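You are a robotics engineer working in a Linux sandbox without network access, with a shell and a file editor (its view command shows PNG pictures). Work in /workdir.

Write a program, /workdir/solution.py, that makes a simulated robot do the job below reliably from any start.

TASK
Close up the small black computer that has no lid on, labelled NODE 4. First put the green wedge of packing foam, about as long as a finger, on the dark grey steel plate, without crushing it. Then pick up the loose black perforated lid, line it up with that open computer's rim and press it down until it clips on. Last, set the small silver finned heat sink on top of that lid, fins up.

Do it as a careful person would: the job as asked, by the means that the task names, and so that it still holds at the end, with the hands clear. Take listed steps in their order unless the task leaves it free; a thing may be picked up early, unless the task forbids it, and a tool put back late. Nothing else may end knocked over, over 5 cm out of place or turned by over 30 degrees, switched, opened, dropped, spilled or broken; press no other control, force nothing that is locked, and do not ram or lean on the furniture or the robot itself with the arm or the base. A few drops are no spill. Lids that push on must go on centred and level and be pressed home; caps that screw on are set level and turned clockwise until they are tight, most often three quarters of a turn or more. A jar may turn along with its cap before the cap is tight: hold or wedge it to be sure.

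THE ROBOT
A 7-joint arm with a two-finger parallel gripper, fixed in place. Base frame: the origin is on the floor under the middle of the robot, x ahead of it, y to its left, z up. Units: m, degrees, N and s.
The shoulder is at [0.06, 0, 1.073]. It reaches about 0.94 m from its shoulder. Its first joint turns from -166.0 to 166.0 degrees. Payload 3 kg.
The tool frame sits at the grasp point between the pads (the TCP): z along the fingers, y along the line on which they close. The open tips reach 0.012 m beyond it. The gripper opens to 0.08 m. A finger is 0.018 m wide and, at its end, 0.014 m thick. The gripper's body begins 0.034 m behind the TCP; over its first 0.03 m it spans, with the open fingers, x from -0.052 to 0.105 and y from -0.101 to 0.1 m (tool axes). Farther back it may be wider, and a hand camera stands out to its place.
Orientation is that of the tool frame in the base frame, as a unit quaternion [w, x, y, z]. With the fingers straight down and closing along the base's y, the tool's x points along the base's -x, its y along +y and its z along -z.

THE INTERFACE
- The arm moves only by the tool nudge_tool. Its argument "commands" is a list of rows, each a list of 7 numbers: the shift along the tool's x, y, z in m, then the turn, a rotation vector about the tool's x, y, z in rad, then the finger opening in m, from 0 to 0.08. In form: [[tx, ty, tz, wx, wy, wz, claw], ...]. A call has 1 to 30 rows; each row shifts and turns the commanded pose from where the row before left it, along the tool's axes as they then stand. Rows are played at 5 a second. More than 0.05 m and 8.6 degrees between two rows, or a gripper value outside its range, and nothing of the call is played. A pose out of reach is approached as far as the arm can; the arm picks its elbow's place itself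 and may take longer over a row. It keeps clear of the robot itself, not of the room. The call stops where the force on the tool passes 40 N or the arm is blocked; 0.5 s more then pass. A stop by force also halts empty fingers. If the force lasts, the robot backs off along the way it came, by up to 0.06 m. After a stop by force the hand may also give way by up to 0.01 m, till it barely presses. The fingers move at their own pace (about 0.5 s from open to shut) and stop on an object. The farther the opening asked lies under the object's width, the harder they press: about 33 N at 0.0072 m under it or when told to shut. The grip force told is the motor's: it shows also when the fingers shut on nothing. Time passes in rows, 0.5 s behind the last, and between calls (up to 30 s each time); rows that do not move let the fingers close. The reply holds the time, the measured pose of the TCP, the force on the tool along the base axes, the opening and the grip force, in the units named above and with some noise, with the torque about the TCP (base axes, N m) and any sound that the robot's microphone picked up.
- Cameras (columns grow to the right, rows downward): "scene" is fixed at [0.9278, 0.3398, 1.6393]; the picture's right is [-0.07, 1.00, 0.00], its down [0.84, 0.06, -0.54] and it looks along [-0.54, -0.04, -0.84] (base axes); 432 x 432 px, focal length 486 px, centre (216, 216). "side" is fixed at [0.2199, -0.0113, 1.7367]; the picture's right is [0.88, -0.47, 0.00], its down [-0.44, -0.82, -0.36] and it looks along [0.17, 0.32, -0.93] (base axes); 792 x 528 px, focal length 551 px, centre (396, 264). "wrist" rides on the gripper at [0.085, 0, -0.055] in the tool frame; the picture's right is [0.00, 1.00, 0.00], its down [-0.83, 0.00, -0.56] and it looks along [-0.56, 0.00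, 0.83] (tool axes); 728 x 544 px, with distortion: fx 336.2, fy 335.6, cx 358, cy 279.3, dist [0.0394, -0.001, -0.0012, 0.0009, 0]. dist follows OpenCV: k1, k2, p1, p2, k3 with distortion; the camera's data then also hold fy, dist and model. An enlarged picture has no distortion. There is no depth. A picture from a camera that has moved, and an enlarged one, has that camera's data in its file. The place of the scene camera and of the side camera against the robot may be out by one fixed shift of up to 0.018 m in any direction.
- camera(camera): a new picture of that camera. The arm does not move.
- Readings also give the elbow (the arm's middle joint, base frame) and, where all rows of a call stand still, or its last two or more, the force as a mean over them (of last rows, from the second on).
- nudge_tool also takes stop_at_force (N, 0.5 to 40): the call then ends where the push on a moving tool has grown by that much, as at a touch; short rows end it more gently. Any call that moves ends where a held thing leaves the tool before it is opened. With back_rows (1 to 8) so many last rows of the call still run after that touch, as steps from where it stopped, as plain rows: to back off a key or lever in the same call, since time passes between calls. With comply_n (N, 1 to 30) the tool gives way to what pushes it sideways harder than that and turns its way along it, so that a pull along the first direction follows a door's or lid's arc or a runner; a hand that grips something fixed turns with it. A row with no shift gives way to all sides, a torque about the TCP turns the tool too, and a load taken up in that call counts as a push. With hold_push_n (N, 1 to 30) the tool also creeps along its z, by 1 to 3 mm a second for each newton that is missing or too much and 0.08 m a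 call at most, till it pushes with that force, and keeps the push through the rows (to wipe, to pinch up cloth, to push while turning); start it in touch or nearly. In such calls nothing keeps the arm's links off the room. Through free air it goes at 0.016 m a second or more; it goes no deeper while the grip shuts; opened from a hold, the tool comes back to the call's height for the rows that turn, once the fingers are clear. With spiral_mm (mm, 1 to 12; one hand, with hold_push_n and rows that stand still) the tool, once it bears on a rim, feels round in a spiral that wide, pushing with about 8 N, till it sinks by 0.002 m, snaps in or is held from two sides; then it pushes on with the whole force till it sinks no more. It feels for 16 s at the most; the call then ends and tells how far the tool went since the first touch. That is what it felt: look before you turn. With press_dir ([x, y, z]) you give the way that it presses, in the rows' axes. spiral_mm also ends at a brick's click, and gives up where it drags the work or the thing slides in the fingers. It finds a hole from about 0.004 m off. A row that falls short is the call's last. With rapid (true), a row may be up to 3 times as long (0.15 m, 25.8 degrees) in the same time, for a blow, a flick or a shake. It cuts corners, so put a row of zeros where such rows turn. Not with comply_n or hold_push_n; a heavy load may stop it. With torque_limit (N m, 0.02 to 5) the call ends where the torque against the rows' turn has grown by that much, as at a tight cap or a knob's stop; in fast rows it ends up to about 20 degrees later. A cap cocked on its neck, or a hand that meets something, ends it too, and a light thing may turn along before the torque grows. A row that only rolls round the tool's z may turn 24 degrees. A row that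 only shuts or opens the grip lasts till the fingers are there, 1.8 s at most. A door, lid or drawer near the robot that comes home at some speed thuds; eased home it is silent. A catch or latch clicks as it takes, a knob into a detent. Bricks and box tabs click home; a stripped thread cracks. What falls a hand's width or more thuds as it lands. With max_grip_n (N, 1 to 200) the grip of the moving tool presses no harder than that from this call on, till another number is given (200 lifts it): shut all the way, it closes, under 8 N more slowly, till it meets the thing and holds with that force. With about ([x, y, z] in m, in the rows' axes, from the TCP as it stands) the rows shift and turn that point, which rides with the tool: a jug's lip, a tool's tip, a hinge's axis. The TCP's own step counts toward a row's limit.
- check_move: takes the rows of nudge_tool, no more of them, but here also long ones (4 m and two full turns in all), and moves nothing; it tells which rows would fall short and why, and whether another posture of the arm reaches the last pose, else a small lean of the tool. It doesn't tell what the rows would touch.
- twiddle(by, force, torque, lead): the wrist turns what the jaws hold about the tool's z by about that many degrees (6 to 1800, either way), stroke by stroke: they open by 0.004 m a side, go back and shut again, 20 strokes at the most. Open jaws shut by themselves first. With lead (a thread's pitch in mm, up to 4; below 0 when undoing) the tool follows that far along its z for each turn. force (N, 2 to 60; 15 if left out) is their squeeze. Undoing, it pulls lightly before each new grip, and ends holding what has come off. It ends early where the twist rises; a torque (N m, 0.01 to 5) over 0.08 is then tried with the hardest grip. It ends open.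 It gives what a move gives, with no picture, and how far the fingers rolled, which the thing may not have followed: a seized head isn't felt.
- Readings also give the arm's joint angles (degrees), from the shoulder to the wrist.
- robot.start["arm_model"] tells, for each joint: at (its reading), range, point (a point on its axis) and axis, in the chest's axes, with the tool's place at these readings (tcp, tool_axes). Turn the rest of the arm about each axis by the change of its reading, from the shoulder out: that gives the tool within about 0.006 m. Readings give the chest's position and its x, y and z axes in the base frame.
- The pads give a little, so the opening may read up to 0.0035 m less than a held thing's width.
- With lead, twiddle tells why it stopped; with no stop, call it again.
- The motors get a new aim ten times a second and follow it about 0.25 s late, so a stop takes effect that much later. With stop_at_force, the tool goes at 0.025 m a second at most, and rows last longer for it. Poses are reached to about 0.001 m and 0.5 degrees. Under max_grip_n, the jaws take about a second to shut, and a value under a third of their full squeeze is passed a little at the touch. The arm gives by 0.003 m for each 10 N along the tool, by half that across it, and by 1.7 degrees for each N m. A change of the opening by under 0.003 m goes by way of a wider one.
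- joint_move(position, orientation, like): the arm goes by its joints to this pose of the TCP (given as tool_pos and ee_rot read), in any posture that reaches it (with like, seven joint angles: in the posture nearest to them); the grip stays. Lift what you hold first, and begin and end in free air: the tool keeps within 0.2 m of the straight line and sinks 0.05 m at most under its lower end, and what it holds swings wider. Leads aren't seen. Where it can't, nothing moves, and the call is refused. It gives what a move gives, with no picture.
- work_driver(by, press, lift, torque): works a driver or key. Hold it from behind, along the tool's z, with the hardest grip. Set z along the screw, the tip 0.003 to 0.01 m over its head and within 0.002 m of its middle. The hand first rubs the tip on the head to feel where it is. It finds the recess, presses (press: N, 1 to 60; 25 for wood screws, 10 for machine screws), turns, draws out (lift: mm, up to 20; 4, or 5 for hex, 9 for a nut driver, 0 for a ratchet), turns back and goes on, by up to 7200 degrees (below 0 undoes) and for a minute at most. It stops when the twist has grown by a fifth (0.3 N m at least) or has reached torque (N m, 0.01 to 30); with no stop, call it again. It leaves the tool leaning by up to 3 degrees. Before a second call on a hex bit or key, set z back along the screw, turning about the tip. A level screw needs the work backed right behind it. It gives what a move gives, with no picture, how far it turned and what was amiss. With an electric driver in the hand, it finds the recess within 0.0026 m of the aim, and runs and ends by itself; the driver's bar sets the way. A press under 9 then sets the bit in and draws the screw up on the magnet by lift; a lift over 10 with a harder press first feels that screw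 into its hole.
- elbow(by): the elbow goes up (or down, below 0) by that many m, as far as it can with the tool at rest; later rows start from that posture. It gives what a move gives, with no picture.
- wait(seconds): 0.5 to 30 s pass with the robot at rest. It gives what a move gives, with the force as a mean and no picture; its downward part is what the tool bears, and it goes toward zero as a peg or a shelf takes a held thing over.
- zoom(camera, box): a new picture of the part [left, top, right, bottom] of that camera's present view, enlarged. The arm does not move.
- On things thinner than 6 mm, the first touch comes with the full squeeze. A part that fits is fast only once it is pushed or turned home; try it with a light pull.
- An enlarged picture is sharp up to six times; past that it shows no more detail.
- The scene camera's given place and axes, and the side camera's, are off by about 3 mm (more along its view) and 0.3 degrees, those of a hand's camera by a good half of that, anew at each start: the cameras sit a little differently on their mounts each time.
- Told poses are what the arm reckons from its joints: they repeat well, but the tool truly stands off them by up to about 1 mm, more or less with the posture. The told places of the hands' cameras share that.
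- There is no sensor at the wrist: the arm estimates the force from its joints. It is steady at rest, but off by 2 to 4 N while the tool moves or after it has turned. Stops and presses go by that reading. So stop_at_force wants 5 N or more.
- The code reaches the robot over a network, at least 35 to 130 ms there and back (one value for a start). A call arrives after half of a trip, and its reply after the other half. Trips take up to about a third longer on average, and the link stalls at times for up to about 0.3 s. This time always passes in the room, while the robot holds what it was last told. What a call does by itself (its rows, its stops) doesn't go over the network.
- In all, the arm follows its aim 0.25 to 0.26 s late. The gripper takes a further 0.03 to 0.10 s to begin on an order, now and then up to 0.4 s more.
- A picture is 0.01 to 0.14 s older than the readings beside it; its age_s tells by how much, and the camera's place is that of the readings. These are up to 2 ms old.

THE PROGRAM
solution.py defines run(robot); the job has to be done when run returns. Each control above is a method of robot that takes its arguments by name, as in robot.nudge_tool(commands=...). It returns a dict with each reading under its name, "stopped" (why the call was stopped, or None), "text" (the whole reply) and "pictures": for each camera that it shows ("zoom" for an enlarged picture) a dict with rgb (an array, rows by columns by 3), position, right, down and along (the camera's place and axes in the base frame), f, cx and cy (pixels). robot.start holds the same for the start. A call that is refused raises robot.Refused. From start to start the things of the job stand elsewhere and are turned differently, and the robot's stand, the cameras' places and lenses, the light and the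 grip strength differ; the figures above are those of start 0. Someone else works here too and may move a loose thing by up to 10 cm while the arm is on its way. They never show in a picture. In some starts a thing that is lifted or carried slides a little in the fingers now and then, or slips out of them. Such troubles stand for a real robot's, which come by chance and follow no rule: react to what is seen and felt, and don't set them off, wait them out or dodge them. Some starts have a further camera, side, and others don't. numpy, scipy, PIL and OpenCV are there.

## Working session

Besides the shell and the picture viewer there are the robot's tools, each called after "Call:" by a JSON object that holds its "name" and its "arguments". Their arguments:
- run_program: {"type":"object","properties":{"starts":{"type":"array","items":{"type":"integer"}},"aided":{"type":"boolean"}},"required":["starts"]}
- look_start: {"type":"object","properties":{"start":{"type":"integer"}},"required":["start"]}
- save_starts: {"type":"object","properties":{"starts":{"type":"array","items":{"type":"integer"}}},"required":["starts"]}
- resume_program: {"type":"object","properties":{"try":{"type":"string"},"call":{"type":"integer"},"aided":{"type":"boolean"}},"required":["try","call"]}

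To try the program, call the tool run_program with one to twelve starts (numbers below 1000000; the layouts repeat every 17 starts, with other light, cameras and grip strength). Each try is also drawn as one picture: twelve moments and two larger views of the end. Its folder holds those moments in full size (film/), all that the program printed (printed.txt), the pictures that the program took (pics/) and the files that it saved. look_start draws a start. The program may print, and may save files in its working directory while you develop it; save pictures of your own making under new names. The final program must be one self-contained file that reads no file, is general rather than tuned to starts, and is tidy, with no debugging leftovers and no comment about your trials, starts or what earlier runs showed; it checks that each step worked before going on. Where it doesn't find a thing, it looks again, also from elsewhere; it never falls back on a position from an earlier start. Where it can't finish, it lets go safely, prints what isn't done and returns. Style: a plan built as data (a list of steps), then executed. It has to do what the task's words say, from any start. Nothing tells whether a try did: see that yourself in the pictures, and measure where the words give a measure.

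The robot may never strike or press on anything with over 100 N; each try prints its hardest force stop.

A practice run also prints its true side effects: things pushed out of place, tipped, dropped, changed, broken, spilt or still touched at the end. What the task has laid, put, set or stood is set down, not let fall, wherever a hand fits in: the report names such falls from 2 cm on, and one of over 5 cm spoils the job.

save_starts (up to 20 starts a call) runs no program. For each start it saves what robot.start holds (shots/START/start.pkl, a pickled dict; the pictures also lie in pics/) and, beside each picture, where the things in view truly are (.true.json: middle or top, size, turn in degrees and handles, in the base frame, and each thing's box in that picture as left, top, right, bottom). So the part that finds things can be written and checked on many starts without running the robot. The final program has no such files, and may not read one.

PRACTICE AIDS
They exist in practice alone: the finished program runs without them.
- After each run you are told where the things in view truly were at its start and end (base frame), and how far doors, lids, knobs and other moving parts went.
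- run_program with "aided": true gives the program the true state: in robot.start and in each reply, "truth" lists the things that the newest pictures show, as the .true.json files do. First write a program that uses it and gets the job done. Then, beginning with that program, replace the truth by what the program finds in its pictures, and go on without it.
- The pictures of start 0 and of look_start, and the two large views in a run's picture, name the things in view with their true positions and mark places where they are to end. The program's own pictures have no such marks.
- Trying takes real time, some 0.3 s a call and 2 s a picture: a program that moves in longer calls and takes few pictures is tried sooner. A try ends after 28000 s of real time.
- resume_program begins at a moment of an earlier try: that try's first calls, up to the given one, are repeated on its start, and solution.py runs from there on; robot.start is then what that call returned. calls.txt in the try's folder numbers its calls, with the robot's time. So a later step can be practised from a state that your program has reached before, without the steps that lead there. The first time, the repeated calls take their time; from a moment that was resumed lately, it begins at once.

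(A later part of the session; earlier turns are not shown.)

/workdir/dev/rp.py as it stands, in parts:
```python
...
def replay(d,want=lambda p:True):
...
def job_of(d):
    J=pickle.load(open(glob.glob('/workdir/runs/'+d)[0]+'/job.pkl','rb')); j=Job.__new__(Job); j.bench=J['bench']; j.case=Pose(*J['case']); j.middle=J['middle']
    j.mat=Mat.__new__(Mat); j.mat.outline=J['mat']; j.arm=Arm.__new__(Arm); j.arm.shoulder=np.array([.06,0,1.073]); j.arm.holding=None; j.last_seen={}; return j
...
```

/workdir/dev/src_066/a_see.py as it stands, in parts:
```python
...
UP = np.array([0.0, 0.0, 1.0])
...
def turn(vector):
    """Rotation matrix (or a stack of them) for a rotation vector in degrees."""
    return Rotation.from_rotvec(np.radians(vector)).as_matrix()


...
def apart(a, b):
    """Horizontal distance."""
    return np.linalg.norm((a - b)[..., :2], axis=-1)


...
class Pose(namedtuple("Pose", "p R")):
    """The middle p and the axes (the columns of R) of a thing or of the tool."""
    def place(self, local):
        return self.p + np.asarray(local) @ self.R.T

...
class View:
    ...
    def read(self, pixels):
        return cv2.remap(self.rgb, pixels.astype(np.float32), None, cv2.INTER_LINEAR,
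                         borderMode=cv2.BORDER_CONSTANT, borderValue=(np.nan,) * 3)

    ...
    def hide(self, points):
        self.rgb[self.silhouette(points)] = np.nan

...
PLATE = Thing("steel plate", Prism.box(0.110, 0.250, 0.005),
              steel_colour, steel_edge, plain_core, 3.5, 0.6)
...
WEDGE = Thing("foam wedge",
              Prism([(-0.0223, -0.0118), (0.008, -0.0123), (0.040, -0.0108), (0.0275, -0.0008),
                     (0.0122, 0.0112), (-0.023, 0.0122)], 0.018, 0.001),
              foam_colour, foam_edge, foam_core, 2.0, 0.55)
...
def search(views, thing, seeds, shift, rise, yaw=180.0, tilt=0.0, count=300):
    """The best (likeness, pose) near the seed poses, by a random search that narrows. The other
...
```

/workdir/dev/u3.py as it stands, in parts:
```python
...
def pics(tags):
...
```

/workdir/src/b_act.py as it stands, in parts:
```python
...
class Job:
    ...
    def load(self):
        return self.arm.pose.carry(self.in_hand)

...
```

Call:
{"name": "run_program", "arguments": {"starts": [706,721,722,723,724,727,728,730,731,732,733,734], "aided": true}}

```text
start 706: the program ran to its end; ended at 91 s after 65 calls; force stops 0; side effects: none; picture: runs/078_start706/film.png
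truly, at the start (base frame, m): foam wedge middle [0.803, -0.252, 0.835], turned -136.0 degrees; steel plate middle [0.423, -0.208, 0.782], turned -110.0 degrees; studded computer middle [0.808, -0.267, 0.817], turned 42.0 degrees; heat sink middle [0.854, 0.146, 0.785], turned -64.0 degrees; black computer lid middle [0.587, -0.092, 0.782], turned -135.0 degrees
truly, at the end (base frame, m): foam wedge middle [0.43, -0.21, 0.794], turned -170.0 degrees; steel plate middle [0.423, -0.208, 0.782], turned -110.0 degrees; studded computer middle [0.809, -0.267, 0.817], turned 42.0 degrees; heat sink middle [0.854, 0.146, 0.785], turned -64.0 degrees; black computer lid middle [0.809, -0.267, 0.831], turned -138.0 degrees
truly, parts that move: node 2 cooling fan turns from 0 (shut) to 360 (open) degrees: -0 at the start, -0 to -0 on the way, -0 at the end; node 3 power button slides from 0 (shut) to 1 (open) mm: -0 at the start, -0 to -0 on the way, -0 at the end; node 4 power button slides from 0 (shut) to 1 (open) mm: -0 at the start, -0 to -0 on the way, -0 at the end; router reset button slides from 0 (shut) to 1 (open) mm: -0 at the start, -0 to -0 on the way, -0 at the end
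Done: the wedge is on the plate, the lid is clipped on and the heat sink stands on it.
clock 88.0 calls 63 bench 0.7805 lens [ 2.1087  0.2855 -4.2126]

start 721: the program ran to its end; ended at 97 s after 63 calls; force stops 0; side effects: none; picture: runs/078_start721/film.png
truly, at the start (base frame, m): foam wedge middle [0.21, 0.746, 0.835], turned -1.0 degrees; steel plate middle [0.532, 0.355, 0.782], turned 153.0 degrees; studded computer middle [0.217, 0.76, 0.817], turned 177.0 degrees; heat sink middle [0.177, 0.368, 0.785], turned -17.0 degrees; black computer lid middle [0.25, 0.48, 0.782], turned 0.0 degrees; thin foam sliver middle [-0.135, 0.619, 0.781], turned 0.0 degrees; router power plug middle [0.14, 0.722, 0.813], turned -2.0 degrees; router power lead middle [-0.122, 0.735, 0.796]; black computer lid middle [0.035, 0.77, 0.831], turned 178.0 degrees; studded computer middle [0.035, 0.77, 0.817], turned 178.0 degrees; mini router middle [0.123, 0.761, 0.817], turned -2.0 degrees
truly, at the end (base frame, m): foam wedge middle [0.528, 0.361, 0.794], turned -36.0 degrees; steel plate middle [0.532, 0.355, 0.782], turned 153.0 degrees; studded computer middle [0.217, 0.761, 0.817], turned 177.0 degrees; heat sink middle [0.177, 0.368, 0.785], turned -17.0 degrees; black computer lid middle [0.217, 0.761, 0.831], turned -3.0 degrees; router power plug middle [0.141, 0.723, 0.813], turned -2.0 degrees; mini router middle [0.123, 0.761, 0.817], turned -2.0 degrees; black computer lid middle [0.035, 0.77, 0.831], turned 178.0 degrees
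truly, parts that move: node 3 power button slides from 0 (shut) to 1 (open) mm: -0 at the start, -0 to -0 on the way, -0 at the end; router reset button slides from 0 (shut) to 1 (open) mm: -0 at the start, -0 to -0 on the way, -0 at the end; node 2 cooling fan turns from 0 (shut) to 360 (open) degrees: -0 at the start, -0 to -0 on the way, -0 at the end; node 4 power button slides from 0 (shut) to 1 (open) mm: -0 at the start, -0 to -0 on the way, -0 at the end
Done: the wedge is on the plate, the lid is clipped on and the heat sink stands on it.
clock 94.0 calls 61 bench 0.7819 lens [-1.4058  0.7869 -1.2887]

start 722: the program ran to its end; ended at 100 s after 66 calls; force stops 0; side effects: none; picture: runs/078_start722/film.png
truly, at the start (base frame, m): foam wedge middle [0.39, -0.696, 0.835], turned 179.0 degrees; steel plate middle [0.151, -0.26, 0.782], turned -87.0 degrees; studded computer middle [0.383, -0.71, 0.817], turned -3.0 degrees; heat sink middle [0.289, -0.546, 0.785], turned -177.0 degrees; black computer lid middle [0.35, -0.43, 0.782], turned -180.0 degrees; router power plug middle [0.46, -0.672, 0.813], turned 178.0 degrees
truly, at the end (base frame, m): foam wedge middle [0.144, -0.263, 0.794], turned 76.0 degrees; steel plate middle [0.151, -0.26, 0.782], turned -87.0 degrees; studded computer middle [0.383, -0.711, 0.817], turned -3.0 degrees; heat sink middle [0.289, -0.546, 0.785], turned -177.0 degrees; black computer lid middle [0.383, -0.711, 0.831], turned 177.0 degrees; router power plug middle [0.46, -0.673, 0.813], turned 178.0 degrees
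truly, parts that move: router reset button slides from 0 (shut) to 1 (open) mm: -0 at the start, -0 to -0 on the way, -0 at the end; node 3 power button slides from 0 (shut) to 1 (open) mm: -0 at the start, -0 to -0 on the way, -0 at the end; node 2 cooling fan turns from 0 (shut) to 360 (open) degrees: -0 at the start, -0 to -0 on the way, -0 at the end; node 4 power button slides from 0 (shut) to 1 (open) mm: -0 at the start, -0 to -0 on the way, -0 at the end
Done: the wedge is on the plate, the lid is clipped on and the heat sink stands on it.
clock 96.8 calls 64 bench 0.7795 lens [-2.7513 -0.342   1.0423]

start 723: the program ran to its end; ended at 115 s after 73 calls; force stops 0; side effects: none; picture: runs/078_start723/film.png
truly, at the start (base frame, m): foam wedge middle [0.803, -0.252, 0.835], turned -136.0 degrees; steel plate middle [0.423, -0.208, 0.782], turned -110.0 degrees; studded computer middle [0.808, -0.267, 0.817], turned 42.0 degrees; heat sink middle [0.854, 0.146, 0.785], turned -64.0 degrees; black computer lid middle [0.587, -0.092, 0.782], turned -135.0 degrees; router power plug middle [0.836, -0.185, 0.813], turned -137.0 degrees
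truly, at the end (base frame, m): foam wedge middle [0.431, -0.203, 0.794], turned -143.0 degrees; steel plate middle [0.423, -0.208, 0.782], turned -110.0 degrees; studded computer middle [0.809, -0.267, 0.817], turned 42.0 degrees; heat sink middle [0.854, 0.146, 0.785], turned -64.0 degrees; black computer lid middle [0.809, -0.267, 0.831], turned -138.0 degrees
truly, parts that move: node 3 power button slides from 0 (shut) to 1 (open) mm: -0 at the start, -0 to -0 on the way, -0 at the end; node 2 cooling fan turns from 0 (shut) to 360 (open) degrees: -0 at the start, -0 to -0 on the way, -0 at the end; node 4 power button slides from 0 (shut) to 1 (open) mm: -0 at the start, -0 to -0 on the way, -0 at the end; router reset button slides from 0 (shut) to 1 (open) mm: -0 at the start, -0 to -0 on the way, -0 at the end
Done: the wedge is on the plate, the lid is clipped on and the heat sink stands on it.
clock 111.2 calls 71 bench 0.7795 lens [-1.0627 -0.7186  1.1163]

start 724: the program ran to its end; ended at 111 s after 69 calls; force stops 0; side effects: none; picture: runs/078_start724/film.png
truly, at the start (base frame, m): foam wedge middle [0.696, 0.29, 0.835], turned -91.0 degrees; steel plate middle [0.424, -0.003, 0.782], turned 10.0 degrees; studded computer middle [0.71, 0.283, 0.817], turned 87.0 degrees; heat sink middle [0.394, 0.618, 0.785], turned 154.0 degrees; black computer lid middle [0.43, 0.25, 0.782], turned -90.0 degrees
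truly, at the end (base frame, m): foam wedge middle [0.429, 0.003, 0.794], turned -126.0 degrees; steel plate middle [0.424, -0.003, 0.782], turned 10.0 degrees; studded computer middle [0.711, 0.283, 0.817], turned 87.0 degrees; heat sink middle [0.394, 0.618, 0.785], turned 154.0 degrees; black computer lid middle [0.711, 0.283, 0.831], turned -93.0 degrees; router power plug middle [0.672, 0.36, 0.813], turned -92.0 degrees; adapter lead plug middle [0.752, 0.247, 0.813], turned 87.0 degrees; mini router middle [0.711, 0.377, 0.817], turned -92.0 degrees; torn card scrap middle [0.758, 0.046, 0.783], its own corners [[0.752, 0.084, 0.783], [0.721, 0.04, 0.791], [0.769, 0.011, 0.786], [0.798, 0.054, 0.784]], 100% lying open
truly, parts that move: node 4 power button slides from 0 (shut) to 1 (open) mm: -0 at the start, -0 to -0 on the way, -0 at the end; node 2 cooling fan turns from 0 (shut) to 360 (open) degrees: -0 at the start, -0 to -0 on the way, -0 at the end; router reset button slides from 0 (shut) to 1 (open) mm: -0 at the start, -0 to -0 on the way, -0 at the end; node 3 power button slides from 0 (shut) to 1 (open) mm: -0 at the start, -0 to -0 on the way, -0 at the end
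Done: the wedge is on the plate, the lid is clipped on and the heat sink stands on it.
clock 108.0 calls 67 bench 0.7815 lens [-0.5797 -1.0252  0.8721]

start 727: the program ran to its end; ended at 95 s after 63 calls; force stops 0; side effects: none; picture: runs/078_start727/film.png
truly, at the start (base frame, m): foam wedge middle [0.746, 0.34, 0.835], turned -91.0 degrees; steel plate middle [0.36, 0.045, 0.782], turned 139.0 degrees; studded computer middle [0.76, 0.333, 0.817], turned 87.0 degrees; heat sink middle [0.493, 0.588, 0.785], turned 90.0 degrees; black computer lid middle [0.48, 0.3, 0.782], turned -90.0 degrees
truly, at the end (base frame, m): foam wedge middle [0.367, 0.038, 0.794], turned 155.0 degrees; steel plate middle [0.36, 0.045, 0.782], turned 139.0 degrees; studded computer middle [0.761, 0.333, 0.817], turned 87.0 degrees; heat sink middle [0.493, 0.588, 0.785], turned 90.0 degrees; black computer lid middle [0.761, 0.333, 0.831], turned -92.0 degrees; router power plug middle [0.723, 0.41, 0.813], turned -92.0 degrees
truly, parts that move: node 4 power button slides from 0 (shut) to 1 (open) mm: -0 at the start, -0 to -0 on the way, -0 at the end; node 2 cooling fan turns from 0 (shut) to 360 (open) degrees: -0 at the start, -0 to -0 on the way, -0 at the end; router reset button slides from 0 (shut) to 1 (open) mm: -0 at the start, -0 to -0 on the way, -0 at the end; node 3 power button slides from 0 (shut) to 1 (open) mm: -0 at the start, -0 to -0 on the way, -0 at the end
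Done: the wedge is on the plate, the lid is clipped on and the heat sink stands on it.
clock 91.3 calls 61 bench 0.7819 lens [ 3.5622  0.3386 -3.1139]

start 728: the program ran to its end; ended at 89 s after 65 calls; force stops 0; side effects: none; picture: runs/078_start728/film.png
truly, at the start (base frame, m): foam wedge middle [0.696, 0.34, 0.835], turned -91.0 degrees; steel plate middle [0.49, 0.022, 0.782], turned -90.0 degrees; studded computer middle [0.71, 0.333, 0.817], turned 87.0 degrees; heat sink middle [0.426, 0.208, 0.785], turned 4.0 degrees; black computer lid middle [0.43, 0.3, 0.782], turned -90.0 degrees
truly, at the end (base frame, m): foam wedge middle [0.496, 0.026, 0.794], turned -126.0 degrees; steel plate middle [0.49, 0.022, 0.782], turned -90.0 degrees; studded computer middle [0.711, 0.332, 0.817], turned 87.0 degrees; heat sink middle [0.426, 0.208, 0.785], turned 4.0 degrees; black computer lid middle [0.711, 0.332, 0.831], turned -93.0 degrees; router power plug middle [0.673, 0.41, 0.813], turned -92.0 degrees; adapter lead plug middle [0.751, 0.296, 0.813], turned 87.0 degrees; mini router middle [0.711, 0.427, 0.817], turned -92.0 degrees; torn card scrap middle [0.758, 0.096, 0.783], its own corners [[0.752, 0.134, 0.783], [0.721, 0.09, 0.791], [0.769, 0.061, 0.786], [0.798, 0.104, 0.784]], 100% lying open
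truly, parts that move: node 4 power button slides from 0 (shut) to 1 (open) mm: -0 at the start, -0 to -0 on the way, -0 at the end; router reset button slides from 0 (shut) to 1 (open) mm: -0 at the start, -0 to -0 on the way, -0 at the end; node 3 power button slides from 0 (shut) to 1 (open) mm: -0 at the start, -0 to -0 on the way, -0 at the end; node 2 cooling fan turns from 0 (shut) to 360 (open) degrees: -0 at the start, -0 to -0 on the way, -0 at the end
Done: the wedge is on the plate, the lid is clipped on and the heat sink stands on it.
clock 85.6 calls 63 bench 0.7805 lens [-0.5011 -0.2199  1.3445]

start 730: the program ran to its end; ended at 93 s after 64 calls; force stops 0; side effects: none; picture: runs/078_start730/film.png
truly, at the start (base frame, m): foam wedge middle [0.535, 0.591, 0.835], turned -46.0 degrees; steel plate middle [0.542, 0.123, 0.782], turned 42.0 degrees; studded computer middle [0.55, 0.596, 0.817], turned 132.0 degrees; heat sink middle [0.173, 0.393, 0.785], turned -114.0 degrees; black computer lid middle [0.375, 0.375, 0.782], turned -45.0 degrees
truly, at the end (base frame, m): foam wedge middle [0.55, 0.127, 0.794], turned -81.0 degrees; steel plate middle [0.542, 0.123, 0.782], turned 42.0 degrees; studded computer middle [0.551, 0.597, 0.817], turned 133.0 degrees; heat sink middle [0.173, 0.393, 0.785], turned -114.0 degrees; black computer lid middle [0.551, 0.597, 0.831], turned -48.0 degrees; router power plug middle [0.469, 0.624, 0.813], turned -47.0 degrees; mini router middle [0.484, 0.664, 0.817], turned -47.0 degrees
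truly, parts that move: node 2 cooling fan turns from 0 (shut) to 360 (open) degrees: -0 at the start, -0 to -0 on the way, -0 at the end; router reset button slides from 0 (shut) to 1 (open) mm: -0 at the start, -0 to -0 on the way, -0 at the end; node 4 power button slides from 0 (shut) to 1 (open) mm: -0 at the start, -0 to -0 on the way, -0 at the end; node 3 power button slides from 0 (shut) to 1 (open) mm: -0 at the start, -0 to -0 on the way, -0 at the end
Done: the wedge is on the plate, the lid is clipped on and the heat sink stands on it.
clock 90.1 calls 62 bench 0.7815 lens [-0.472  -0.5289  0.8513]

start 731: the program ran to its end; ended at 91 s after 64 calls; force stops 0; side effects: none; picture: runs/078_start731/film.png
truly, at the start (base frame, m): foam wedge middle [0.696, 0.34, 0.835], turned -91.0 degrees; steel plate middle [0.358, 0.086, 0.782], turned 50.0 degrees; studded computer middle [0.71, 0.333, 0.817], turned 87.0 degrees; heat sink middle [0.399, 0.565, 0.785], turned -3.0 degrees; black computer lid middle [0.43, 0.3, 0.782], turned -90.0 degrees
truly, at the end (base frame, m): foam wedge middle [0.365, 0.089, 0.794], turned -125.0 degrees; steel plate middle [0.358, 0.086, 0.782], turned 50.0 degrees; studded computer middle [0.712, 0.333, 0.817], turned 87.0 degrees; heat sink middle [0.399, 0.565, 0.785], turned -3.0 degrees; black computer lid middle [0.712, 0.333, 0.831], turned -93.0 degrees; router power plug middle [0.673, 0.41, 0.813], turned -92.0 degrees; adapter lead plug middle [0.753, 0.296, 0.813], turned 87.0 degrees; mini router middle [0.711, 0.427, 0.817], turned -92.0 degrees; torn card scrap middle [0.758, 0.096, 0.783], its own corners [[0.752, 0.134, 0.783], [0.721, 0.09, 0.791], [0.769, 0.061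, 0.786], [0.798, 0.104, 0.784]], 100% lying open
truly, parts that move: node 2 cooling fan turns from 0 (shut) to 360 (open) degrees: -0 at the start, -0 to -0 on the way, -0 at the end; node 4 power button slides from 0 (shut) to 1 (open) mm: -0 at the start, -0 to -0 on the way, -0 at the end; router reset button slides from 0 (shut) to 1 (open) mm: -0 at the start, -0 to -0 on the way, -0 at the end; node 3 power button slides from 0 (shut) to 1 (open) mm: -0 at the start, -0 to -0 on the way, -0 at the end
Done: the wedge is on the plate, the lid is clipped on and the heat sink stands on it.
clock 87.4 calls 62 bench 0.7810 lens [ 0.7919 -0.0382  0.2801]

start 732: the program ran to its end; ended at 91 s after 64 calls; force stops 0; side effects: none; picture: runs/078_start732/film.png
truly, at the start (base frame, m): foam wedge middle [0.696, 0.34, 0.835], turned -91.0 degrees; steel plate middle [0.384, 0.023, 0.782], turned -177.0 degrees; studded computer middle [0.71, 0.333, 0.817], turned 87.0 degrees; heat sink middle [0.543, 0.328, 0.785], turned 105.0 degrees; black computer lid middle [0.43, 0.3, 0.782], turned -90.0 degrees; torn card scrap middle [0.758, 0.096, 0.783], its own corners [[0.752, 0.134, 0.783], [0.721, 0.09, 0.791], [0.769, 0.061, 0.786], [0.798, 0.104, 0.784]], 100% lying open; node 4 power button middle [0.689, 0.286, 0.82], slid to -0.0 (shut 0.0, open 0.001); dark foam shaving middle [0.791, 0.171, 0.781], turned -90.0 degrees; memory card middle [0.708, 0.291, 0.809], turned 177.0 degrees; adapter lead middle [0.832, 0.105, 0.793]; adapter lead plug middle [0.751, 0.296, 0.813], turned 87.0 degrees; power adapter middle [0.872, -0.145, 0.797], turned 32.0 degrees
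truly, at the end (base frame, m): foam wedge middle [0.389, 0.034, 0.794], turned -126.0 degrees; steel plate middle [0.384, 0.023, 0.782], turned -177.0 degrees; studded computer middle [0.711, 0.333, 0.817], turned 87.0 degrees; heat sink middle [0.543, 0.328, 0.785], turned 105.0 degrees; black computer lid middle [0.711, 0.333, 0.831], turned -93.0 degrees; router power plug middle [0.673, 0.41, 0.813], turned -92.0 degrees; adapter lead plug middle [0.752, 0.297, 0.813], turned 87.0 degrees; mini router middle [0.711, 0.427, 0.817], turned -92.0 degrees; torn card scrap middle [0.758, 0.096, 0.783], its own corners [[0.752, 0.134, 0.783], [0.721, 0.09, 0.791], [0.769, 0.061, 0.786], [0.798, 0.104, 0.784]], 100% lying open
truly, parts that move: node 4 power button slides from 0 (shut) to 1 (open) mm: -0 at the start, -0 to -0 on the way, -0 at the end; node 2 cooling fan turns from 0 (shut) to 360 (open) degrees: -0 at the start, -0 to -0 on the way, -0 at the end; node 3 power button slides from 0 (shut) to 1 (open) mm: -0 at the start, -0 to -0 on the way, -0 at the end; router reset button slides from 0 (shut) to 1 (open) mm: -0 at the start, -0 to -0 on the way, -0 at the end
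Done: the wedge is on the plate, the lid is clipped on and the heat sink stands on it.
clock 87.5 calls 62 bench 0.7796 lens [-0.2125 -0.5716 -1.2131]

start 733: the program ran to its end; ended at 104 s after 69 calls; force stops 0; side effects: none; picture: runs/078_start733/film.png
truly, at the start (base frame, m): foam wedge middle [0.746, 0.34, 0.835], turned -91.0 degrees; steel plate middle [0.359, -0.049, 0.782], turned -48.0 degrees; studded computer middle [0.76, 0.333, 0.817], turned 87.0 degrees; heat sink middle [0.5, 0.204, 0.785], turned 157.0 degrees; black computer lid middle [0.48, 0.3, 0.782], turned -90.0 degrees
truly, at the end (base frame, m): foam wedge middle [0.367, -0.043, 0.794], turned -125.0 degrees; steel plate middle [0.359, -0.049, 0.782], turned -48.0 degrees; studded computer middle [0.762, 0.333, 0.817], turned 87.0 degrees; heat sink middle [0.5, 0.204, 0.785], turned 157.0 degrees; black computer lid middle [0.762, 0.333, 0.831], turned -93.0 degrees; router power plug middle [0.723, 0.41, 0.813], turned -92.0 degrees
truly, parts that move: node 4 power button slides from 0 (shut) to 1 (open) mm: -0 at the start, -0 to -0 on the way, -0 at the end; node 2 cooling fan turns from 0 (shut) to 360 (open) degrees: -0 at the start, -0 to -0 on the way, -0 at the end; router reset button slides from 0 (shut) to 1 (open) mm: -0 at the start, -0 to -0 on the way, -0 at the end; node 3 power button slides from 0 (shut) to 1 (open) mm: -0 at the start, -0 to -0 on the way, -0 at the end
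Done: the wedge is on the plate, the lid is clipped on and the heat sink stands on it.
clock 100.6 calls 67 bench 0.7800 lens [-2.7282  1.0006  2.9976]

start 734: the program ran to its end; ended at 98 s after 66 calls; force stops 0; side effects: none; picture: runs/078_start734/film.png
truly, at the start (base frame, m): foam wedge middle [0.746, 0.34, 0.835], turned -91.0 degrees; steel plate middle [0.668, -0.116, 0.782], turned -106.0 degrees; studded computer middle [0.76, 0.333, 0.817], turned 87.0 degrees; heat sink middle [0.544, 0.454, 0.785], turned -164.0 degrees; black computer lid middle [0.48, 0.3, 0.782], turned -90.0 degrees; torn card scrap middle [0.808, 0.096, 0.783], its own corners [[0.802, 0.134, 0.783], [0.771, 0.09, 0.791], [0.819, 0.061, 0.786], [0.848, 0.104, 0.784]], 100% lying open; adapter lead plug middle [0.801, 0.296, 0.813], turned 87.0 degrees; dark foam shaving middle [0.841, 0.171, 0.781], turned -90.0 degrees
truly, at the end (base frame, m): foam wedge middle [0.675, -0.112, 0.794], turned -126.0 degrees; steel plate middle [0.668, -0.116, 0.782], turned -106.0 degrees; studded computer middle [0.761, 0.333, 0.817], turned 87.0 degrees; heat sink middle [0.544, 0.454, 0.785], turned -164.0 degrees; black computer lid middle [0.761, 0.333, 0.831], turned -92.0 degrees; router power plug middle [0.723, 0.41, 0.813], turned -92.0 degrees
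truly, parts that move: node 4 power button slides from 0 (shut) to 1 (open) mm: -0 at the start, -0 to -0 on the way, -0 at the end; router reset button slides from 0 (shut) to 1 (open) mm: -0 at the start, -0 to -0 on the way, -0 at the end; node 2 cooling fan turns from 0 (shut) to 360 (open) degrees: -0 at the start, -0 to -0 on the way, -0 at the end; node 3 power button slides from 0 (shut) to 1 (open) mm: -0 at the start, -0 to -0 on the way, -0 at the end; test key slides from 0 (shut) to 2 (open) mm: -0 at the start, -0 to -0 on the way, -0 at the end
Done: the wedge is on the plate, the lid is clipped on and the heat sink stands on it.
clock 94.8 calls 64 bench 0.7804 lens [-1.0413  0.9677 -1.7076]
```

```bash
cd /workdir; cp -r src dev/src_078; grep -n -E "steel plate|== (carry|lay|check)_wedge|P=" runs/074_start730/log.txt | sed -E 's/ q \[[^]]*\]//' | cut -c1-220; echo; grep -n -E "steel plate|== (carry|lay|check)_wedge|P=" runs/065_start618/log.txt | sed -E 's/ q \[[^]]*\]//' | cut -c1-220; cat dev/mp.py; awk '{print $4}' runs/066_start702/calls.txt | uniq -c | tr '\n' ' '; ls runs/074_start730/pics/*.png | tr '\n' ' '
```

```text
1:start W=[0.535, 0.591, 0.835, -46.0, 13.0] C=[0.55, 0.596, 0.817, 132.0, 0.0] L=[0.375, 0.375, 0.782, -45.0, 0.0] H=[0.173, 0.393, 0.785, -114.0, 0.0] P=[0.542, 0.123, 0.782, 42.0, 0.0]
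22:spot steel plate -> [[1.0000, Pose([0.538  0.1396 0.783 ] yaw -138.2 tilt 0.0)], [0.7375, Pose([-0.0972 -0.2403  0.783 ] yaw -134.5 tilt 0.0)], [0.7043, Pose([-0.0441 -0.2948  0.783 ] yaw -135.4 tilt 0.0)], [0.3581, P
45:== carry_wedge
49:search steel plate -> [0.6813, Pose([0.5173 0.1513 0.783 ] yaw -137.6 tilt 0.0)] t0.1
50:== lay_wedge
55:== check_wedge
63:search steel plate -> [0.6892, Pose([0.5416 0.1221 0.783 ] yaw -137.8 tilt 0.0)] t0.1

1:start W=[0.696, 0.34, 0.835, -91.0, 13.0] C=[0.71, 0.333, 0.817, 87.0, 0.0] L=[0.43, 0.3, 0.782, -90.0, 0.0] H=[0.584, 0.537, 0.785, -51.0, 0.0] P=[0.335, 0.125, 0.782, 120.0, 0.0]
22:spot steel plate -> [[0.9986, Pose([0.3305 0.1225 0.7815] yaw 119.2 tilt 0.0)], [0.5234, Pose([-0.094   0.3093  0.7815] yaw -0.8 tilt 0.0)], [0.2652, Pose([-0.0776  0.4817  0.7815] yaw 161.1 tilt 0.0)], [0.2211, Pose(
88:== carry_wedge
92:search steel plate -> [0.8128, Pose([0.3358 0.1258 0.7815] yaw 119.4 tilt 0.0)] t0.1
93:== lay_wedge
98:== check_wedge
106:search steel plate -> [0.7983, Pose([0.3386 0.1257 0.7815] yaw 119.4 tilt 0.0)] t0.1
128:search steel plate -> [0.7204, Pose([0.3359 0.1251 0.7815] yaw 119.2 tilt 0.0)] t0.1
from rp import *
import warnings; warnings.simplefilter('ignore')
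def rel(p): return abs((p['tool'].yaw-p['S']['P'][3]+90)%180-90)
def one(r):
    try: j=job_of(r)
    except Exception: return []
    out=[]; seen=set()
    for p,v in replay(r,lambda p:p['cam']=='wrist' and 'P' in p['S'] and apart(p['tool'].p,p['S']['P'][:3])<0.05 and p['tool'].p[2]<0.9):
        k=(round(rel(p)/15),round(p['tool'].p[2]*50))
        if k in seen or (rel(p)<10 and len(sys.argv)<2): continue
        seen.add(k); P=p['S']['P']
        if p['hold']: v.hide(p['tool'].place(WEDGE.shape.vertices*1.1+(0,0,0.008)))
        s,q=search([v],PLATE,[Pose(at_height(P[:3]+(0.01,0.01,0),j.bench+0.0025),turn(P[3]*UP))],0.04,0.0,yaw=12)
        out.append((rel(p),r,p['n'],p['tool'].p[2],s,1000*apart(q.p,P[:3])))
    return out
if __name__=='__main__':
    from multiprocessing import Pool
    runs=[os.path.basename(d) for a in sys.argv[1:] or ['0[2-5]*'] for d in sorted(glob.glob('/workdir/runs/'+a)) if os.path.exists(d+'/pics.json')]
    with Pool(2) as P: R=sum(P.map(one,runs),[])
    print(*['%.0f %s #%d z%.3f s%.2f e%.0f'%x for x in sorted(R)],sep=' | ')
      1 nudge_tool       1 camera       1 nudge_tool       2 camera       1 nudge_tool       1 camera       1 nudge_tool       1 camera       1 nudge_tool       2 camera       1 nudge_tool       1 camera       1 nudge_tool       1 camera       9 nudge_tool       1 camera       5 nudge_tool       2 camera       1 nudge_tool       1 camera       1 nudge_tool       1 camera       6 nudge_tool       1 camera       2 nudge_tool       2 camera      16 nudge_tool       2 camera      24 zoom       1 camera      24 zoom       1 nudge_tool       1 camera       1 nudge_tool       1 camera       1 nudge_tool       1 camera      24 zoom       1 camera      21 zoom       1 nudge_tool       1 camera       1 nudge_tool       1 camera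       1 nudge_tool       1 camera      10 nudge_tool       1 camera       4 nudge_tool       1 camera       1 nudge_tool runs/074_start730/pics/000_scene.png runs/074_start730/pics/000_side.png runs/074_start730/pics/000_wrist.png runs/074_start730/pics/002_wrist.png runs/074_start730/pics/004_wrist.png runs/074_start730/pics/005_scene.png runs/074_start730/pics/007_wrist.png runs/074_start730/pics/010_wrist.png runs/074_start730/pics/012_wrist.png runs/074_start730/pics/013_scene.png runs/074_start730/pics/015_wrist.png runs/074_start730/pics/017_wrist.png runs/074_start730/pics/031_wrist.png runs/074_start730/pics/038_wrist.png runs/074_start730/pics/039_scene.png runs/074_start730/pics/041_wrist.png runs/074_start730/pics/044_wrist.png runs/074_start730/pics/052_wrist.png runs/074_start730/pics/056_wrist.png runs/074_start730/pics/057_wrist.png runs/074_start730/pics/076_wrist.png runs/074_start730/pics/078_wrist.png 
```

View /workdir/runs/066_start707/film.png

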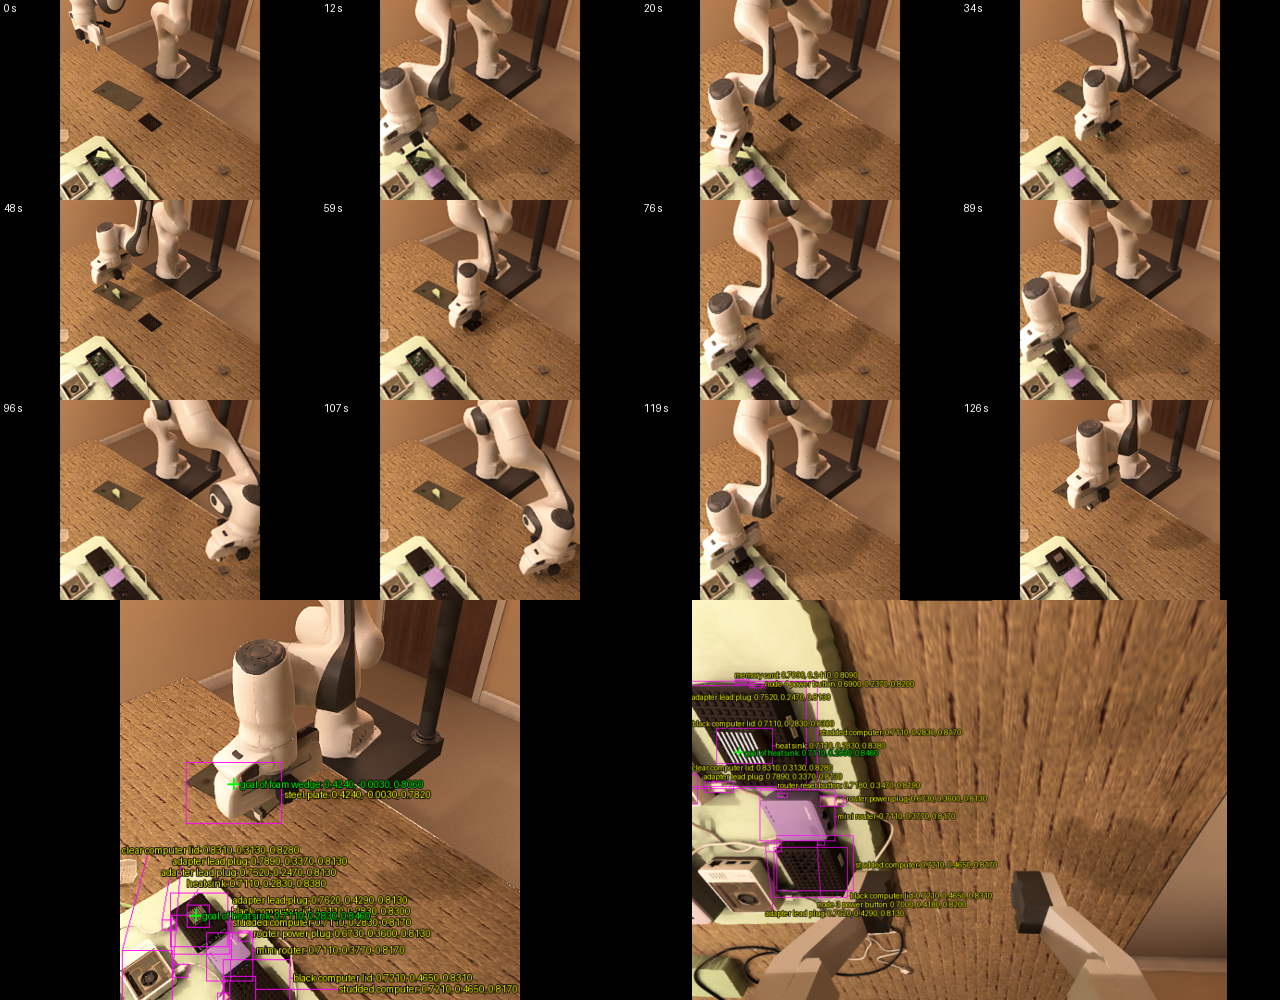

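```bash
cd /workdir && ls runs/066_start702/pics/*.png | grep -v zoom | xargs -n1 basename | tr '\n' ' '; python3 - <<'EOF'
import json,glob,cv2,numpy as np,os
d='runs/066_start702/pics/'
H=np.array([0.436,0.379,0.785])
ims=[]
fs=[f for f in sorted(glob.glob(d+'*.png')) if ('scene' in f or 'side' in f)][-4:]
for f in fs:
    j=json.load(open(f[:-4]+'.json')); im=cv2.imread(f)
    v=H-np.array(j['position']); x,y,z=[v@np.array(j[k]) for k in('right','down','along')]
    u=(int(j['cx']+j['f']*x/z),int(j['cy']+j['f']*y/z)); cv2.circle(im,u,18,(0,255,255),1)
    ims.append(cv2.resize(im,(int(im.shape[1]*400/im.shape[0]),400)))
w=cv2.resize(cv2.imread('runs/074_start730/pics/031_wrist.png'),(535,400))
a=np.hstack(ims[:2]+[w]); b=np.hstack(ims[2:]+[w*0]); cv2.imwrite('/tmp/v.png',np.vstack([a,b])); print(fs)
EOF
```

```text
000_scene.png 000_side.png 000_wrist.png 002_wrist.png 004_wrist.png 005_scene.png 007_wrist.png 010_wrist.png 012_wrist.png 013_scene.png 015_wrist.png 017_wrist.png 030_wrist.png 038_wrist.png 039_scene.png 041_wrist.png 044_wrist.png 052_wrist.png 056_wrist.png 057_wrist.png 078_wrist.png 079_scene.png 106_side.png 135_wrist.png 138_wrist.png 140_scene.png 166_side.png 191_wrist.png 193_wrist.png 195_wrist.png 208_wrist.png 214_wrist.png ['runs/066_start702/pics/079_scene.png', 'runs/066_start702/pics/106_side.png', 'runs/066_start702/pics/140_scene.png', 'runs/066_start702/pics/166_side.png']
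```

View /tmp/v.png

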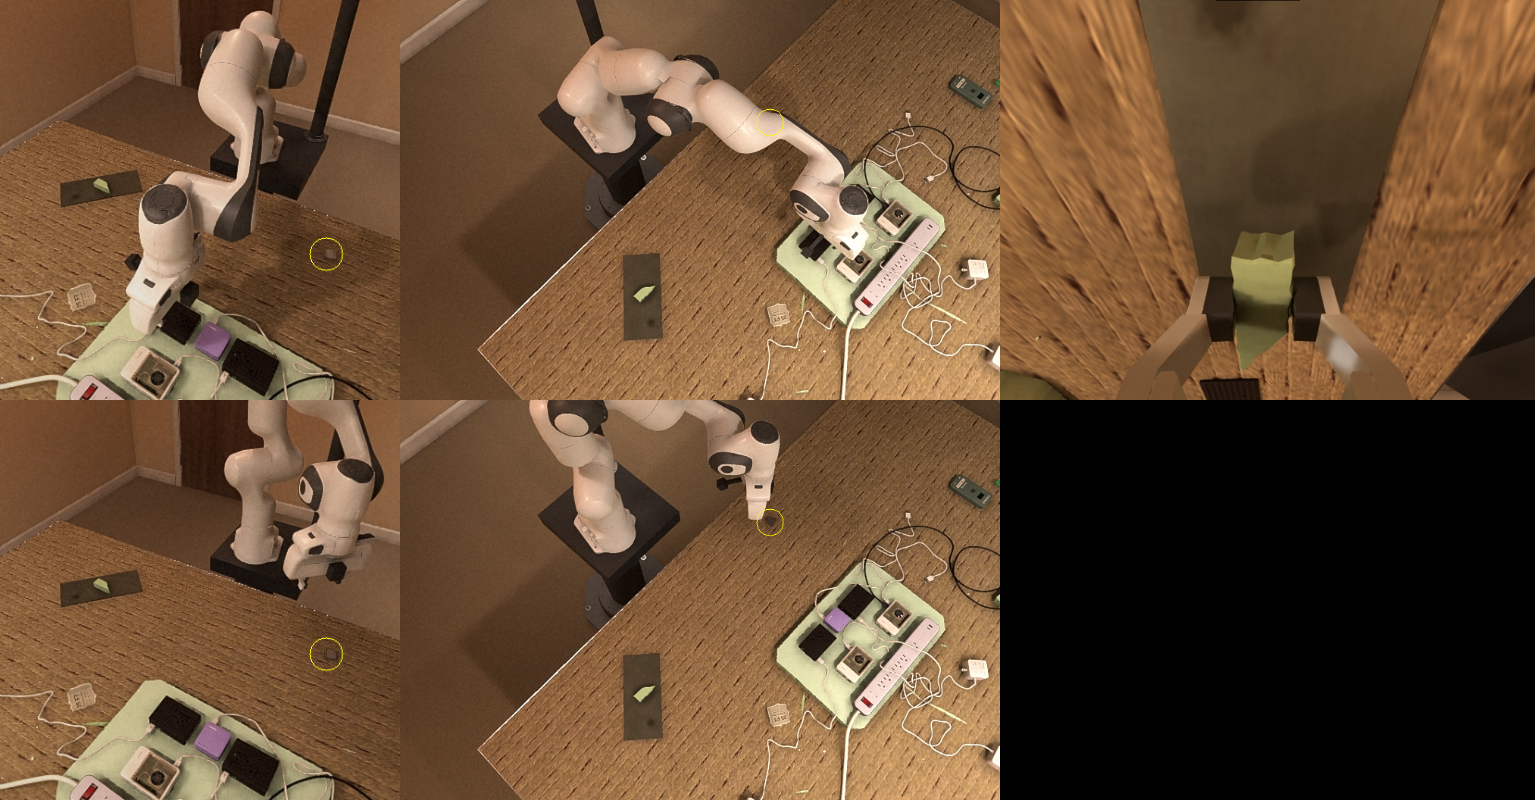

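```bash
cd /workdir/dev && cat > mp2.py <<'EOF'
from rp import *
import re,warnings; warnings.simplefilter('ignore')
def one(r):
    try: j=job_of(r)
    except Exception: return []
    m=re.search(r'spot steel plate -> \[\[[0-9.]+, Pose\(\[([^]]*)\] yaw ([-0-9.]+)',open('/workdir/runs/%s/log.txt'%r).read())
    if not m: return []
    g=Pose(np.array(list(map(float,m.group(1).split()))),turn(float(m.group(2))*UP))
    out=[]
    for p,v in replay(r,lambda p:p['cam']=='wrist' and 'P' in p['S'] and 'carry_wedge' in p['tag']):
        P=p['S']['P']
        v.hide(p['tool'].place(WEDGE.shape.vertices*1.1+(0,0,0.008)))
        res=[search([v],PLATE,[g],sh,0.0,yaw=12) for sh in (0.04,0.008)]
        out.append((r,abs((p['tool'].yaw-P[3]+90)%180-90),1000*apart(g.p,P[:3]),*[x for s,q in res for x in (s,1000*apart(q.p,P[:3]))]))
        break
    return out
if __name__=='__main__':
    from multiprocessing import Pool
    runs=[os.path.basename(d) for a in sys.argv[1:] for d in sorted(glob.glob('/workdir/runs/'+a)) if os.path.exists(d+'/pics.json')]
    with Pool(2) as P: R=sum(P.map(one,runs),[])
    for x in sorted(R,key=lambda x:x[1]): print('%s rel %.0f guess e%.0f | wide s%.2f e%.0f | near s%.2f e%.0f'%x)
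EOF
python3 mp2.py '065*' '074*' '078*'
```

```text
078_start728 rel 3 guess e581 | wide s0.00 e581 | near s0.00 e581
074_start728 rel 3 guess e549 | wide s0.00 e549 | near s0.00 e549
065_start615 rel 13 guess e9 | wide s0.82 e2 | near s0.83 e1
078_start734 rel 14 guess e9 | wide s0.76 e1 | near s0.76 e1
065_start616 rel 18 guess e8 | wide s0.80 e0 | near s0.80 e0
074_start721 rel 24 guess e4 | wide s0.65 e1 | near s0.65 e1
078_start721 rel 24 guess e2 | wide s0.66 e1 | near s0.67 e1
065_start619 rel 24 guess e13 | wide s0.69 e2 | near s0.69 e2
065_start623 rel 25 guess e861 | wide s0.35 e787 | near s0.28 e860
074_start725 rel 25 guess e1149 | wide s0.00 e1149 | near s0.00 e1149
074_start726 rel 26 guess e11 | wide s0.64 e1 | near s0.64 e1
065_start624 rel 26 guess e10 | wide s0.80 e1 | near s0.80 e1
065_start621 rel 28 guess e1053 | wide s0.43 e1069 | near s0.43 e1046
078_start706 rel 28 guess e3 | wide s0.84 e1 | near s0.84 e1
074_start723 rel 28 guess e718 | wide s0.36 e681 | near s0.30 e711
078_start723 rel 28 guess e719 | wide s0.38 e649 | near s0.29 e716
065_start618 rel 33 guess e5 | wide s0.81 e1 | near s0.81 e1
078_start731 rel 37 guess e1 | wide s0.69 e1 | near s0.69 e1
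065_start617 rel 41 guess e7 | wide s0.73 e5 | near s0.73 e5
065_start614 rel 45 guess e7 | wide s0.74 e1 | near s0.74 e1
078_start733 rel 45 guess e765 | wide s0.00 e765 | near s0.00 e765
074_start727 rel 51 guess e15 | wide s0.75 e1 | near s0.74 e1
078_start727 rel 51 guess e15 | wide s0.73 e2 | near s0.73 e2
074_start729 rel 66 guess e2 | wide s0.72 e1 | near s0.72 e1
078_start724 rel 77 guess e489 | wide s0.48 e425 | near s0.00 e489
065_start622 rel 78 guess e11 | wide s0.68 e18 | near s0.68 e18
074_start724 rel 78 guess e639 | wide s0.00 e639 | near s0.00 e639
065_start613 rel 83 guess e2 | wide s0.66 e14 | near s0.65 e1
078_start732 rel 85 guess e12 | wide s0.66 e5 | near s0.66 e5
074_start722 rel 85 guess e6 | wide s0.70 e1 | near s0.70 e1
078_start722 rel 86 guess e6 | wide s0.66 e3 | near s0.66 e3
065_start620 rel 86 guess e9 | wide s0.68 e4 | near s0.68 e3
074_start730 rel 90 guess e17 | wide s0.68 e9 | near s0.64 e23
078_start730 rel 90 guess e17 | wide s0.68 e37 | near s0.65 e17
```

```bash
cd /workdir && for r in 078_start728 065_start623 074_start725 065_start621 078_start723 078_start733 078_start724 074_start724; do echo "--- $r $(grep -o -m1 'P=[^]]*]' runs/$r/log.txt)"; awk '/== spot_plate/{p=1} /== lay_wedge/{p=0} p' runs/$r/log.txt | grep -E "steel plate|== (carry|spot)|camera': 's" | sed -E 's/ yaw [-0-9.]+ tilt 0.0//g; s/Pose//g; s/ +0\.7[78][0-9]* *\]/]/g' | cut -c1-170; done
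```

```text
--- 078_start728 P=[0.49, 0.022, 0.782, -90.0, 0.0]
== spot_plate
  #12 camera {'camera': 'scene'}
spot steel plate -> [[0.5269, ([ 0.0537 -0.362])], [0.4209, ([0.8052 0.0177])], [0.4188, ([0.0776 0.4248])], [0.3542, ([0.5976 0.1383])]] t0.4
  #13 camera {'camera': 'side'}
spot steel plate -> [[0.9062, ([0.478 0.021])], [0.3666, ([ 0.7325 -0.3971])], [0.3630, ([0.8576 0.1131])], [0.3282, ([0.62   0.4037])]] t0.6
== carry_wedge
search steel plate -> [0.8875, ([0.4891 0.0219])] t0.1
--- 065_start623 P=[-0.004, -0.581, 0.782, -158.0, 0.0]
== spot_plate
  #12 camera {'camera': 'scene'}
spot steel plate -> [[0.6204, ([0.2858 0.2297])], [0.5170, ([0.0438 0.3419])], [0.4585, ([-0.0375  0.6088])], [0.4233, ([ 0.8743 -0.2983])]] t0.7
== carry_wedge
search steel plate -> [0.3364, ([0.2488 0.1657])] t0.1
search steel plate -> [0.4350, ([0.397  0.3164])] t0.1
search steel plate -> [0.3643, ([0.403  0.1607])] t0.1
  #32 camera {'camera': 'scene'}
spot steel plate -> [[0.6067, ([-0.019   0.8661])], [0.5893, ([0.1825 0.5778])], [0.5882, ([0.1918 0.6026])], [0.5719, ([0.3069 0.2289])]] t0.6
  #33 camera {'camera': 'side'}
spot steel plate -> [[1.0000, ([ 0.0007 -0.5939])], [0.4578, ([0.3749 0.268])], [0.3750, ([0.7175 0.0306])], [0.3548, ([0.5228 0.1651])]] t0.6
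search steel plate -> [0.8826, ([-0.0044 -0.5799])] t0.1
--- 074_start725 P=[-0.004, -0.581, 0.782, -158.0, 0.0]
== spot_plate
  #12 camera {'camera': 'scene'}
spot steel plate -> [[0.5801, ([0.0114 0.5678])], [0.5792, ([0.012  0.5642])], [0.5091, ([0.2943 0.5251])], [0.4236, ([ 0.8619 -0.3494])]] t0.6
  #13 camera {'camera': 'side'}
spot steel plate -> [[1.0000, ([ 0.001  -0.5755])], [0.3991, ([ 0.584  -0.0631])], [0.3740, ([ 0.798  -0.4946])], [0.3131, ([0.0636 0.2232])]] t0.7
== carry_wedge
search steel plate -> [0.8101, ([-0.0048 -0.5802])] t0.2
--- 065_start621 P=[0.423, -0.208, 0.782, -110.0, 0.0]
== spot_plate
  #12 camera {'camera': 'scene'}
spot steel plate -> [[0.6797, ([0.3426 0.842])], [0.6361, ([0.097  0.594])], [0.6139, ([ 0.4242 -0.2183])], [0.6137, ([ 0.4245 -0.2189])]] t0.7
  #29 camera {'camera': 'scene'}
  #30 camera {'camera': 'side'}
== carry_wedge
== carry_wedge
== carry_wedge
search steel plate -> [0.3557, ([0.1379 0.5776])] t0.1
search steel plate -> [0.4021, ([0.1258 0.7113])] t0.1
search steel plate -> [0.3412, ([0.1686 0.5399])] t0.1
  #84 camera {'camera': 'scene'}
spot steel plate -> [[1.0000, ([ 0.4242 -0.2189])], [0.6517, ([0.339  0.8454])], [0.6286, ([0.2425 0.748])], [0.5814, ([-0.0498  0.4414])]] t0.6
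search steel plate -> [0.7428, ([ 0.4237 -0.208])] t0.1
--- 078_start723 P=[0.423, -0.208, 0.782, -110.0, 0.0]
== spot_plate
  #12 camera {'camera': 'scene'}
spot steel plate -> [[0.6183, ([0.2051 0.4768])], [0.5808, ([0.4015 0.6536])], [0.4863, ([0.1437 0.3701])], [0.4341, ([ 0.5987 -0.5146])]] t0.5
== carry_wedge
search steel plate -> [0.3534, ([0.2595 0.4573])] t0.1
search steel plate -> [0.4366, ([0.2209 0.6105])] t0.1
search steel plate -> [0.3331, ([0.2746 0.4375])] t0.1
  #32 camera {'camera': 'scene'}
spot steel plate -> [[0.9764, ([ 0.4192 -0.198])], [0.5944, ([0.1078 0.3463])], [0.5763, ([0.1905 0.4296])], [0.5382, ([0.3706 0.6206])]] t0.5
search steel plate -> [0.8544, ([ 0.4233 -0.2072])] t0.1
--- 078_start733 P=[0.359, -0.049, 0.782, -48.0, 0.0]
== spot_plate
  #12 camera {'camera': 'scene'}
spot steel plate -> [[0.5314, ([-0.0088 -0.7195])], [0.4778, ([ 0.123  -0.7244])], [0.4349, ([ 0.3614 -0.0488])], [0.2897, ([ 0.3365 -0.0629])]] t0.5
  #13 camera {'camera': 'side'}
spot steel plate -> [[0.4597, ([0.1877 0.5102])], [0.3937, ([-0.0094  0.2788])], [0.3193, ([ 0.4916 -0.0514])], [0.2794, ([0.9024 0.0621])]] t0.5
  #15 camera {'camera': 'scene'}
spot steel plate -> [[0.5578, ([-0.0397 -0.7193])], [0.4790, ([ 0.1443 -0.7267])], [0.3799, ([ 0.3515 -0.0542])], [0.2583, ([0.1973 0.4488])]] t0.4
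  #16 camera {'camera': 'side'}
spot steel plate -> [[1.0000, ([ 0.361  -0.0428])], [1.0000, ([ 0.3537 -0.0468])], [0.4500, ([0.1153 0.5056])], [0.3471, ([-0.0702 -0.3421])]] t0.4
== carry_wedge
search steel plate -> [0.7249, ([ 0.3608 -0.0487])] t0.1
--- 078_start724 P=[0.424, -0.003, 0.782, 10.0, 0.0]
== spot_plate
  #12 camera {'camera': 'scene'}
spot steel plate -> [[0.5401, ([-0.027  0.185])], [0.4811, ([ 0.3361 -0.6361])], [0.4646, ([ 0.1056 -0.4854])], [0.4349, ([ 0.6237 -0.0386])]] t0.4
  #13 camera {'camera': 'side'}
spot steel plate -> [[0.4979, ([0.4258 0.0019])], [0.4269, ([0.0599 0.2081])], [0.4029, ([ 0.7936 -0.0648])], [0.3900, ([0.4299 0.0161])]] t0.5
  #15 camera {'camera': 'scene'}
spot steel plate -> [[1.0000, ([0.4169 0.0043])], [0.7496, ([ 0.0657 -0.5734])], [0.6466, ([ 0.014  -0.5753])], [0.5831, ([ 0.2008 -0.5775])]] t0.4
== carry_wedge
search steel plate -> [0.6813, ([ 0.4228 -0.0006])] t0.1
--- 074_start724 P=[0.424, -0.003, 0.782, 10.0, 0.0]
== spot_plate
  #12 camera {'camera': 'scene'}
spot steel plate -> [[0.4811, ([ 0.3361 -0.6364])], [0.4521, ([ 0.1096 -0.5043])], [0.4452, ([ 0.6265 -0.0444])], [0.4417, ([-0.045   0.1831])]] t0.7
  #13 camera {'camera': 'side'}
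spot steel plate -> [[0.5281, ([0.426  0.0018])], [0.5241, ([0.4262 0.002])], [0.3949, ([ 0.7894 -0.0025])], [0.3389, ([-0.1163 -0.2065])]] t0.8
  #15 camera {'camera': 'scene'}
spot steel plate -> [[1.0000, ([0.4168 0.0042])], [1.0000, ([ 0.4164 -0.0014])], [0.7564, ([ 0.0627 -0.5738])], [0.6351, ([-0.0371 -0.5756])]] t0.7
== carry_wedge
search steel plate -> [0.6680, ([ 0.4229 -0.0003])] t0.2
```

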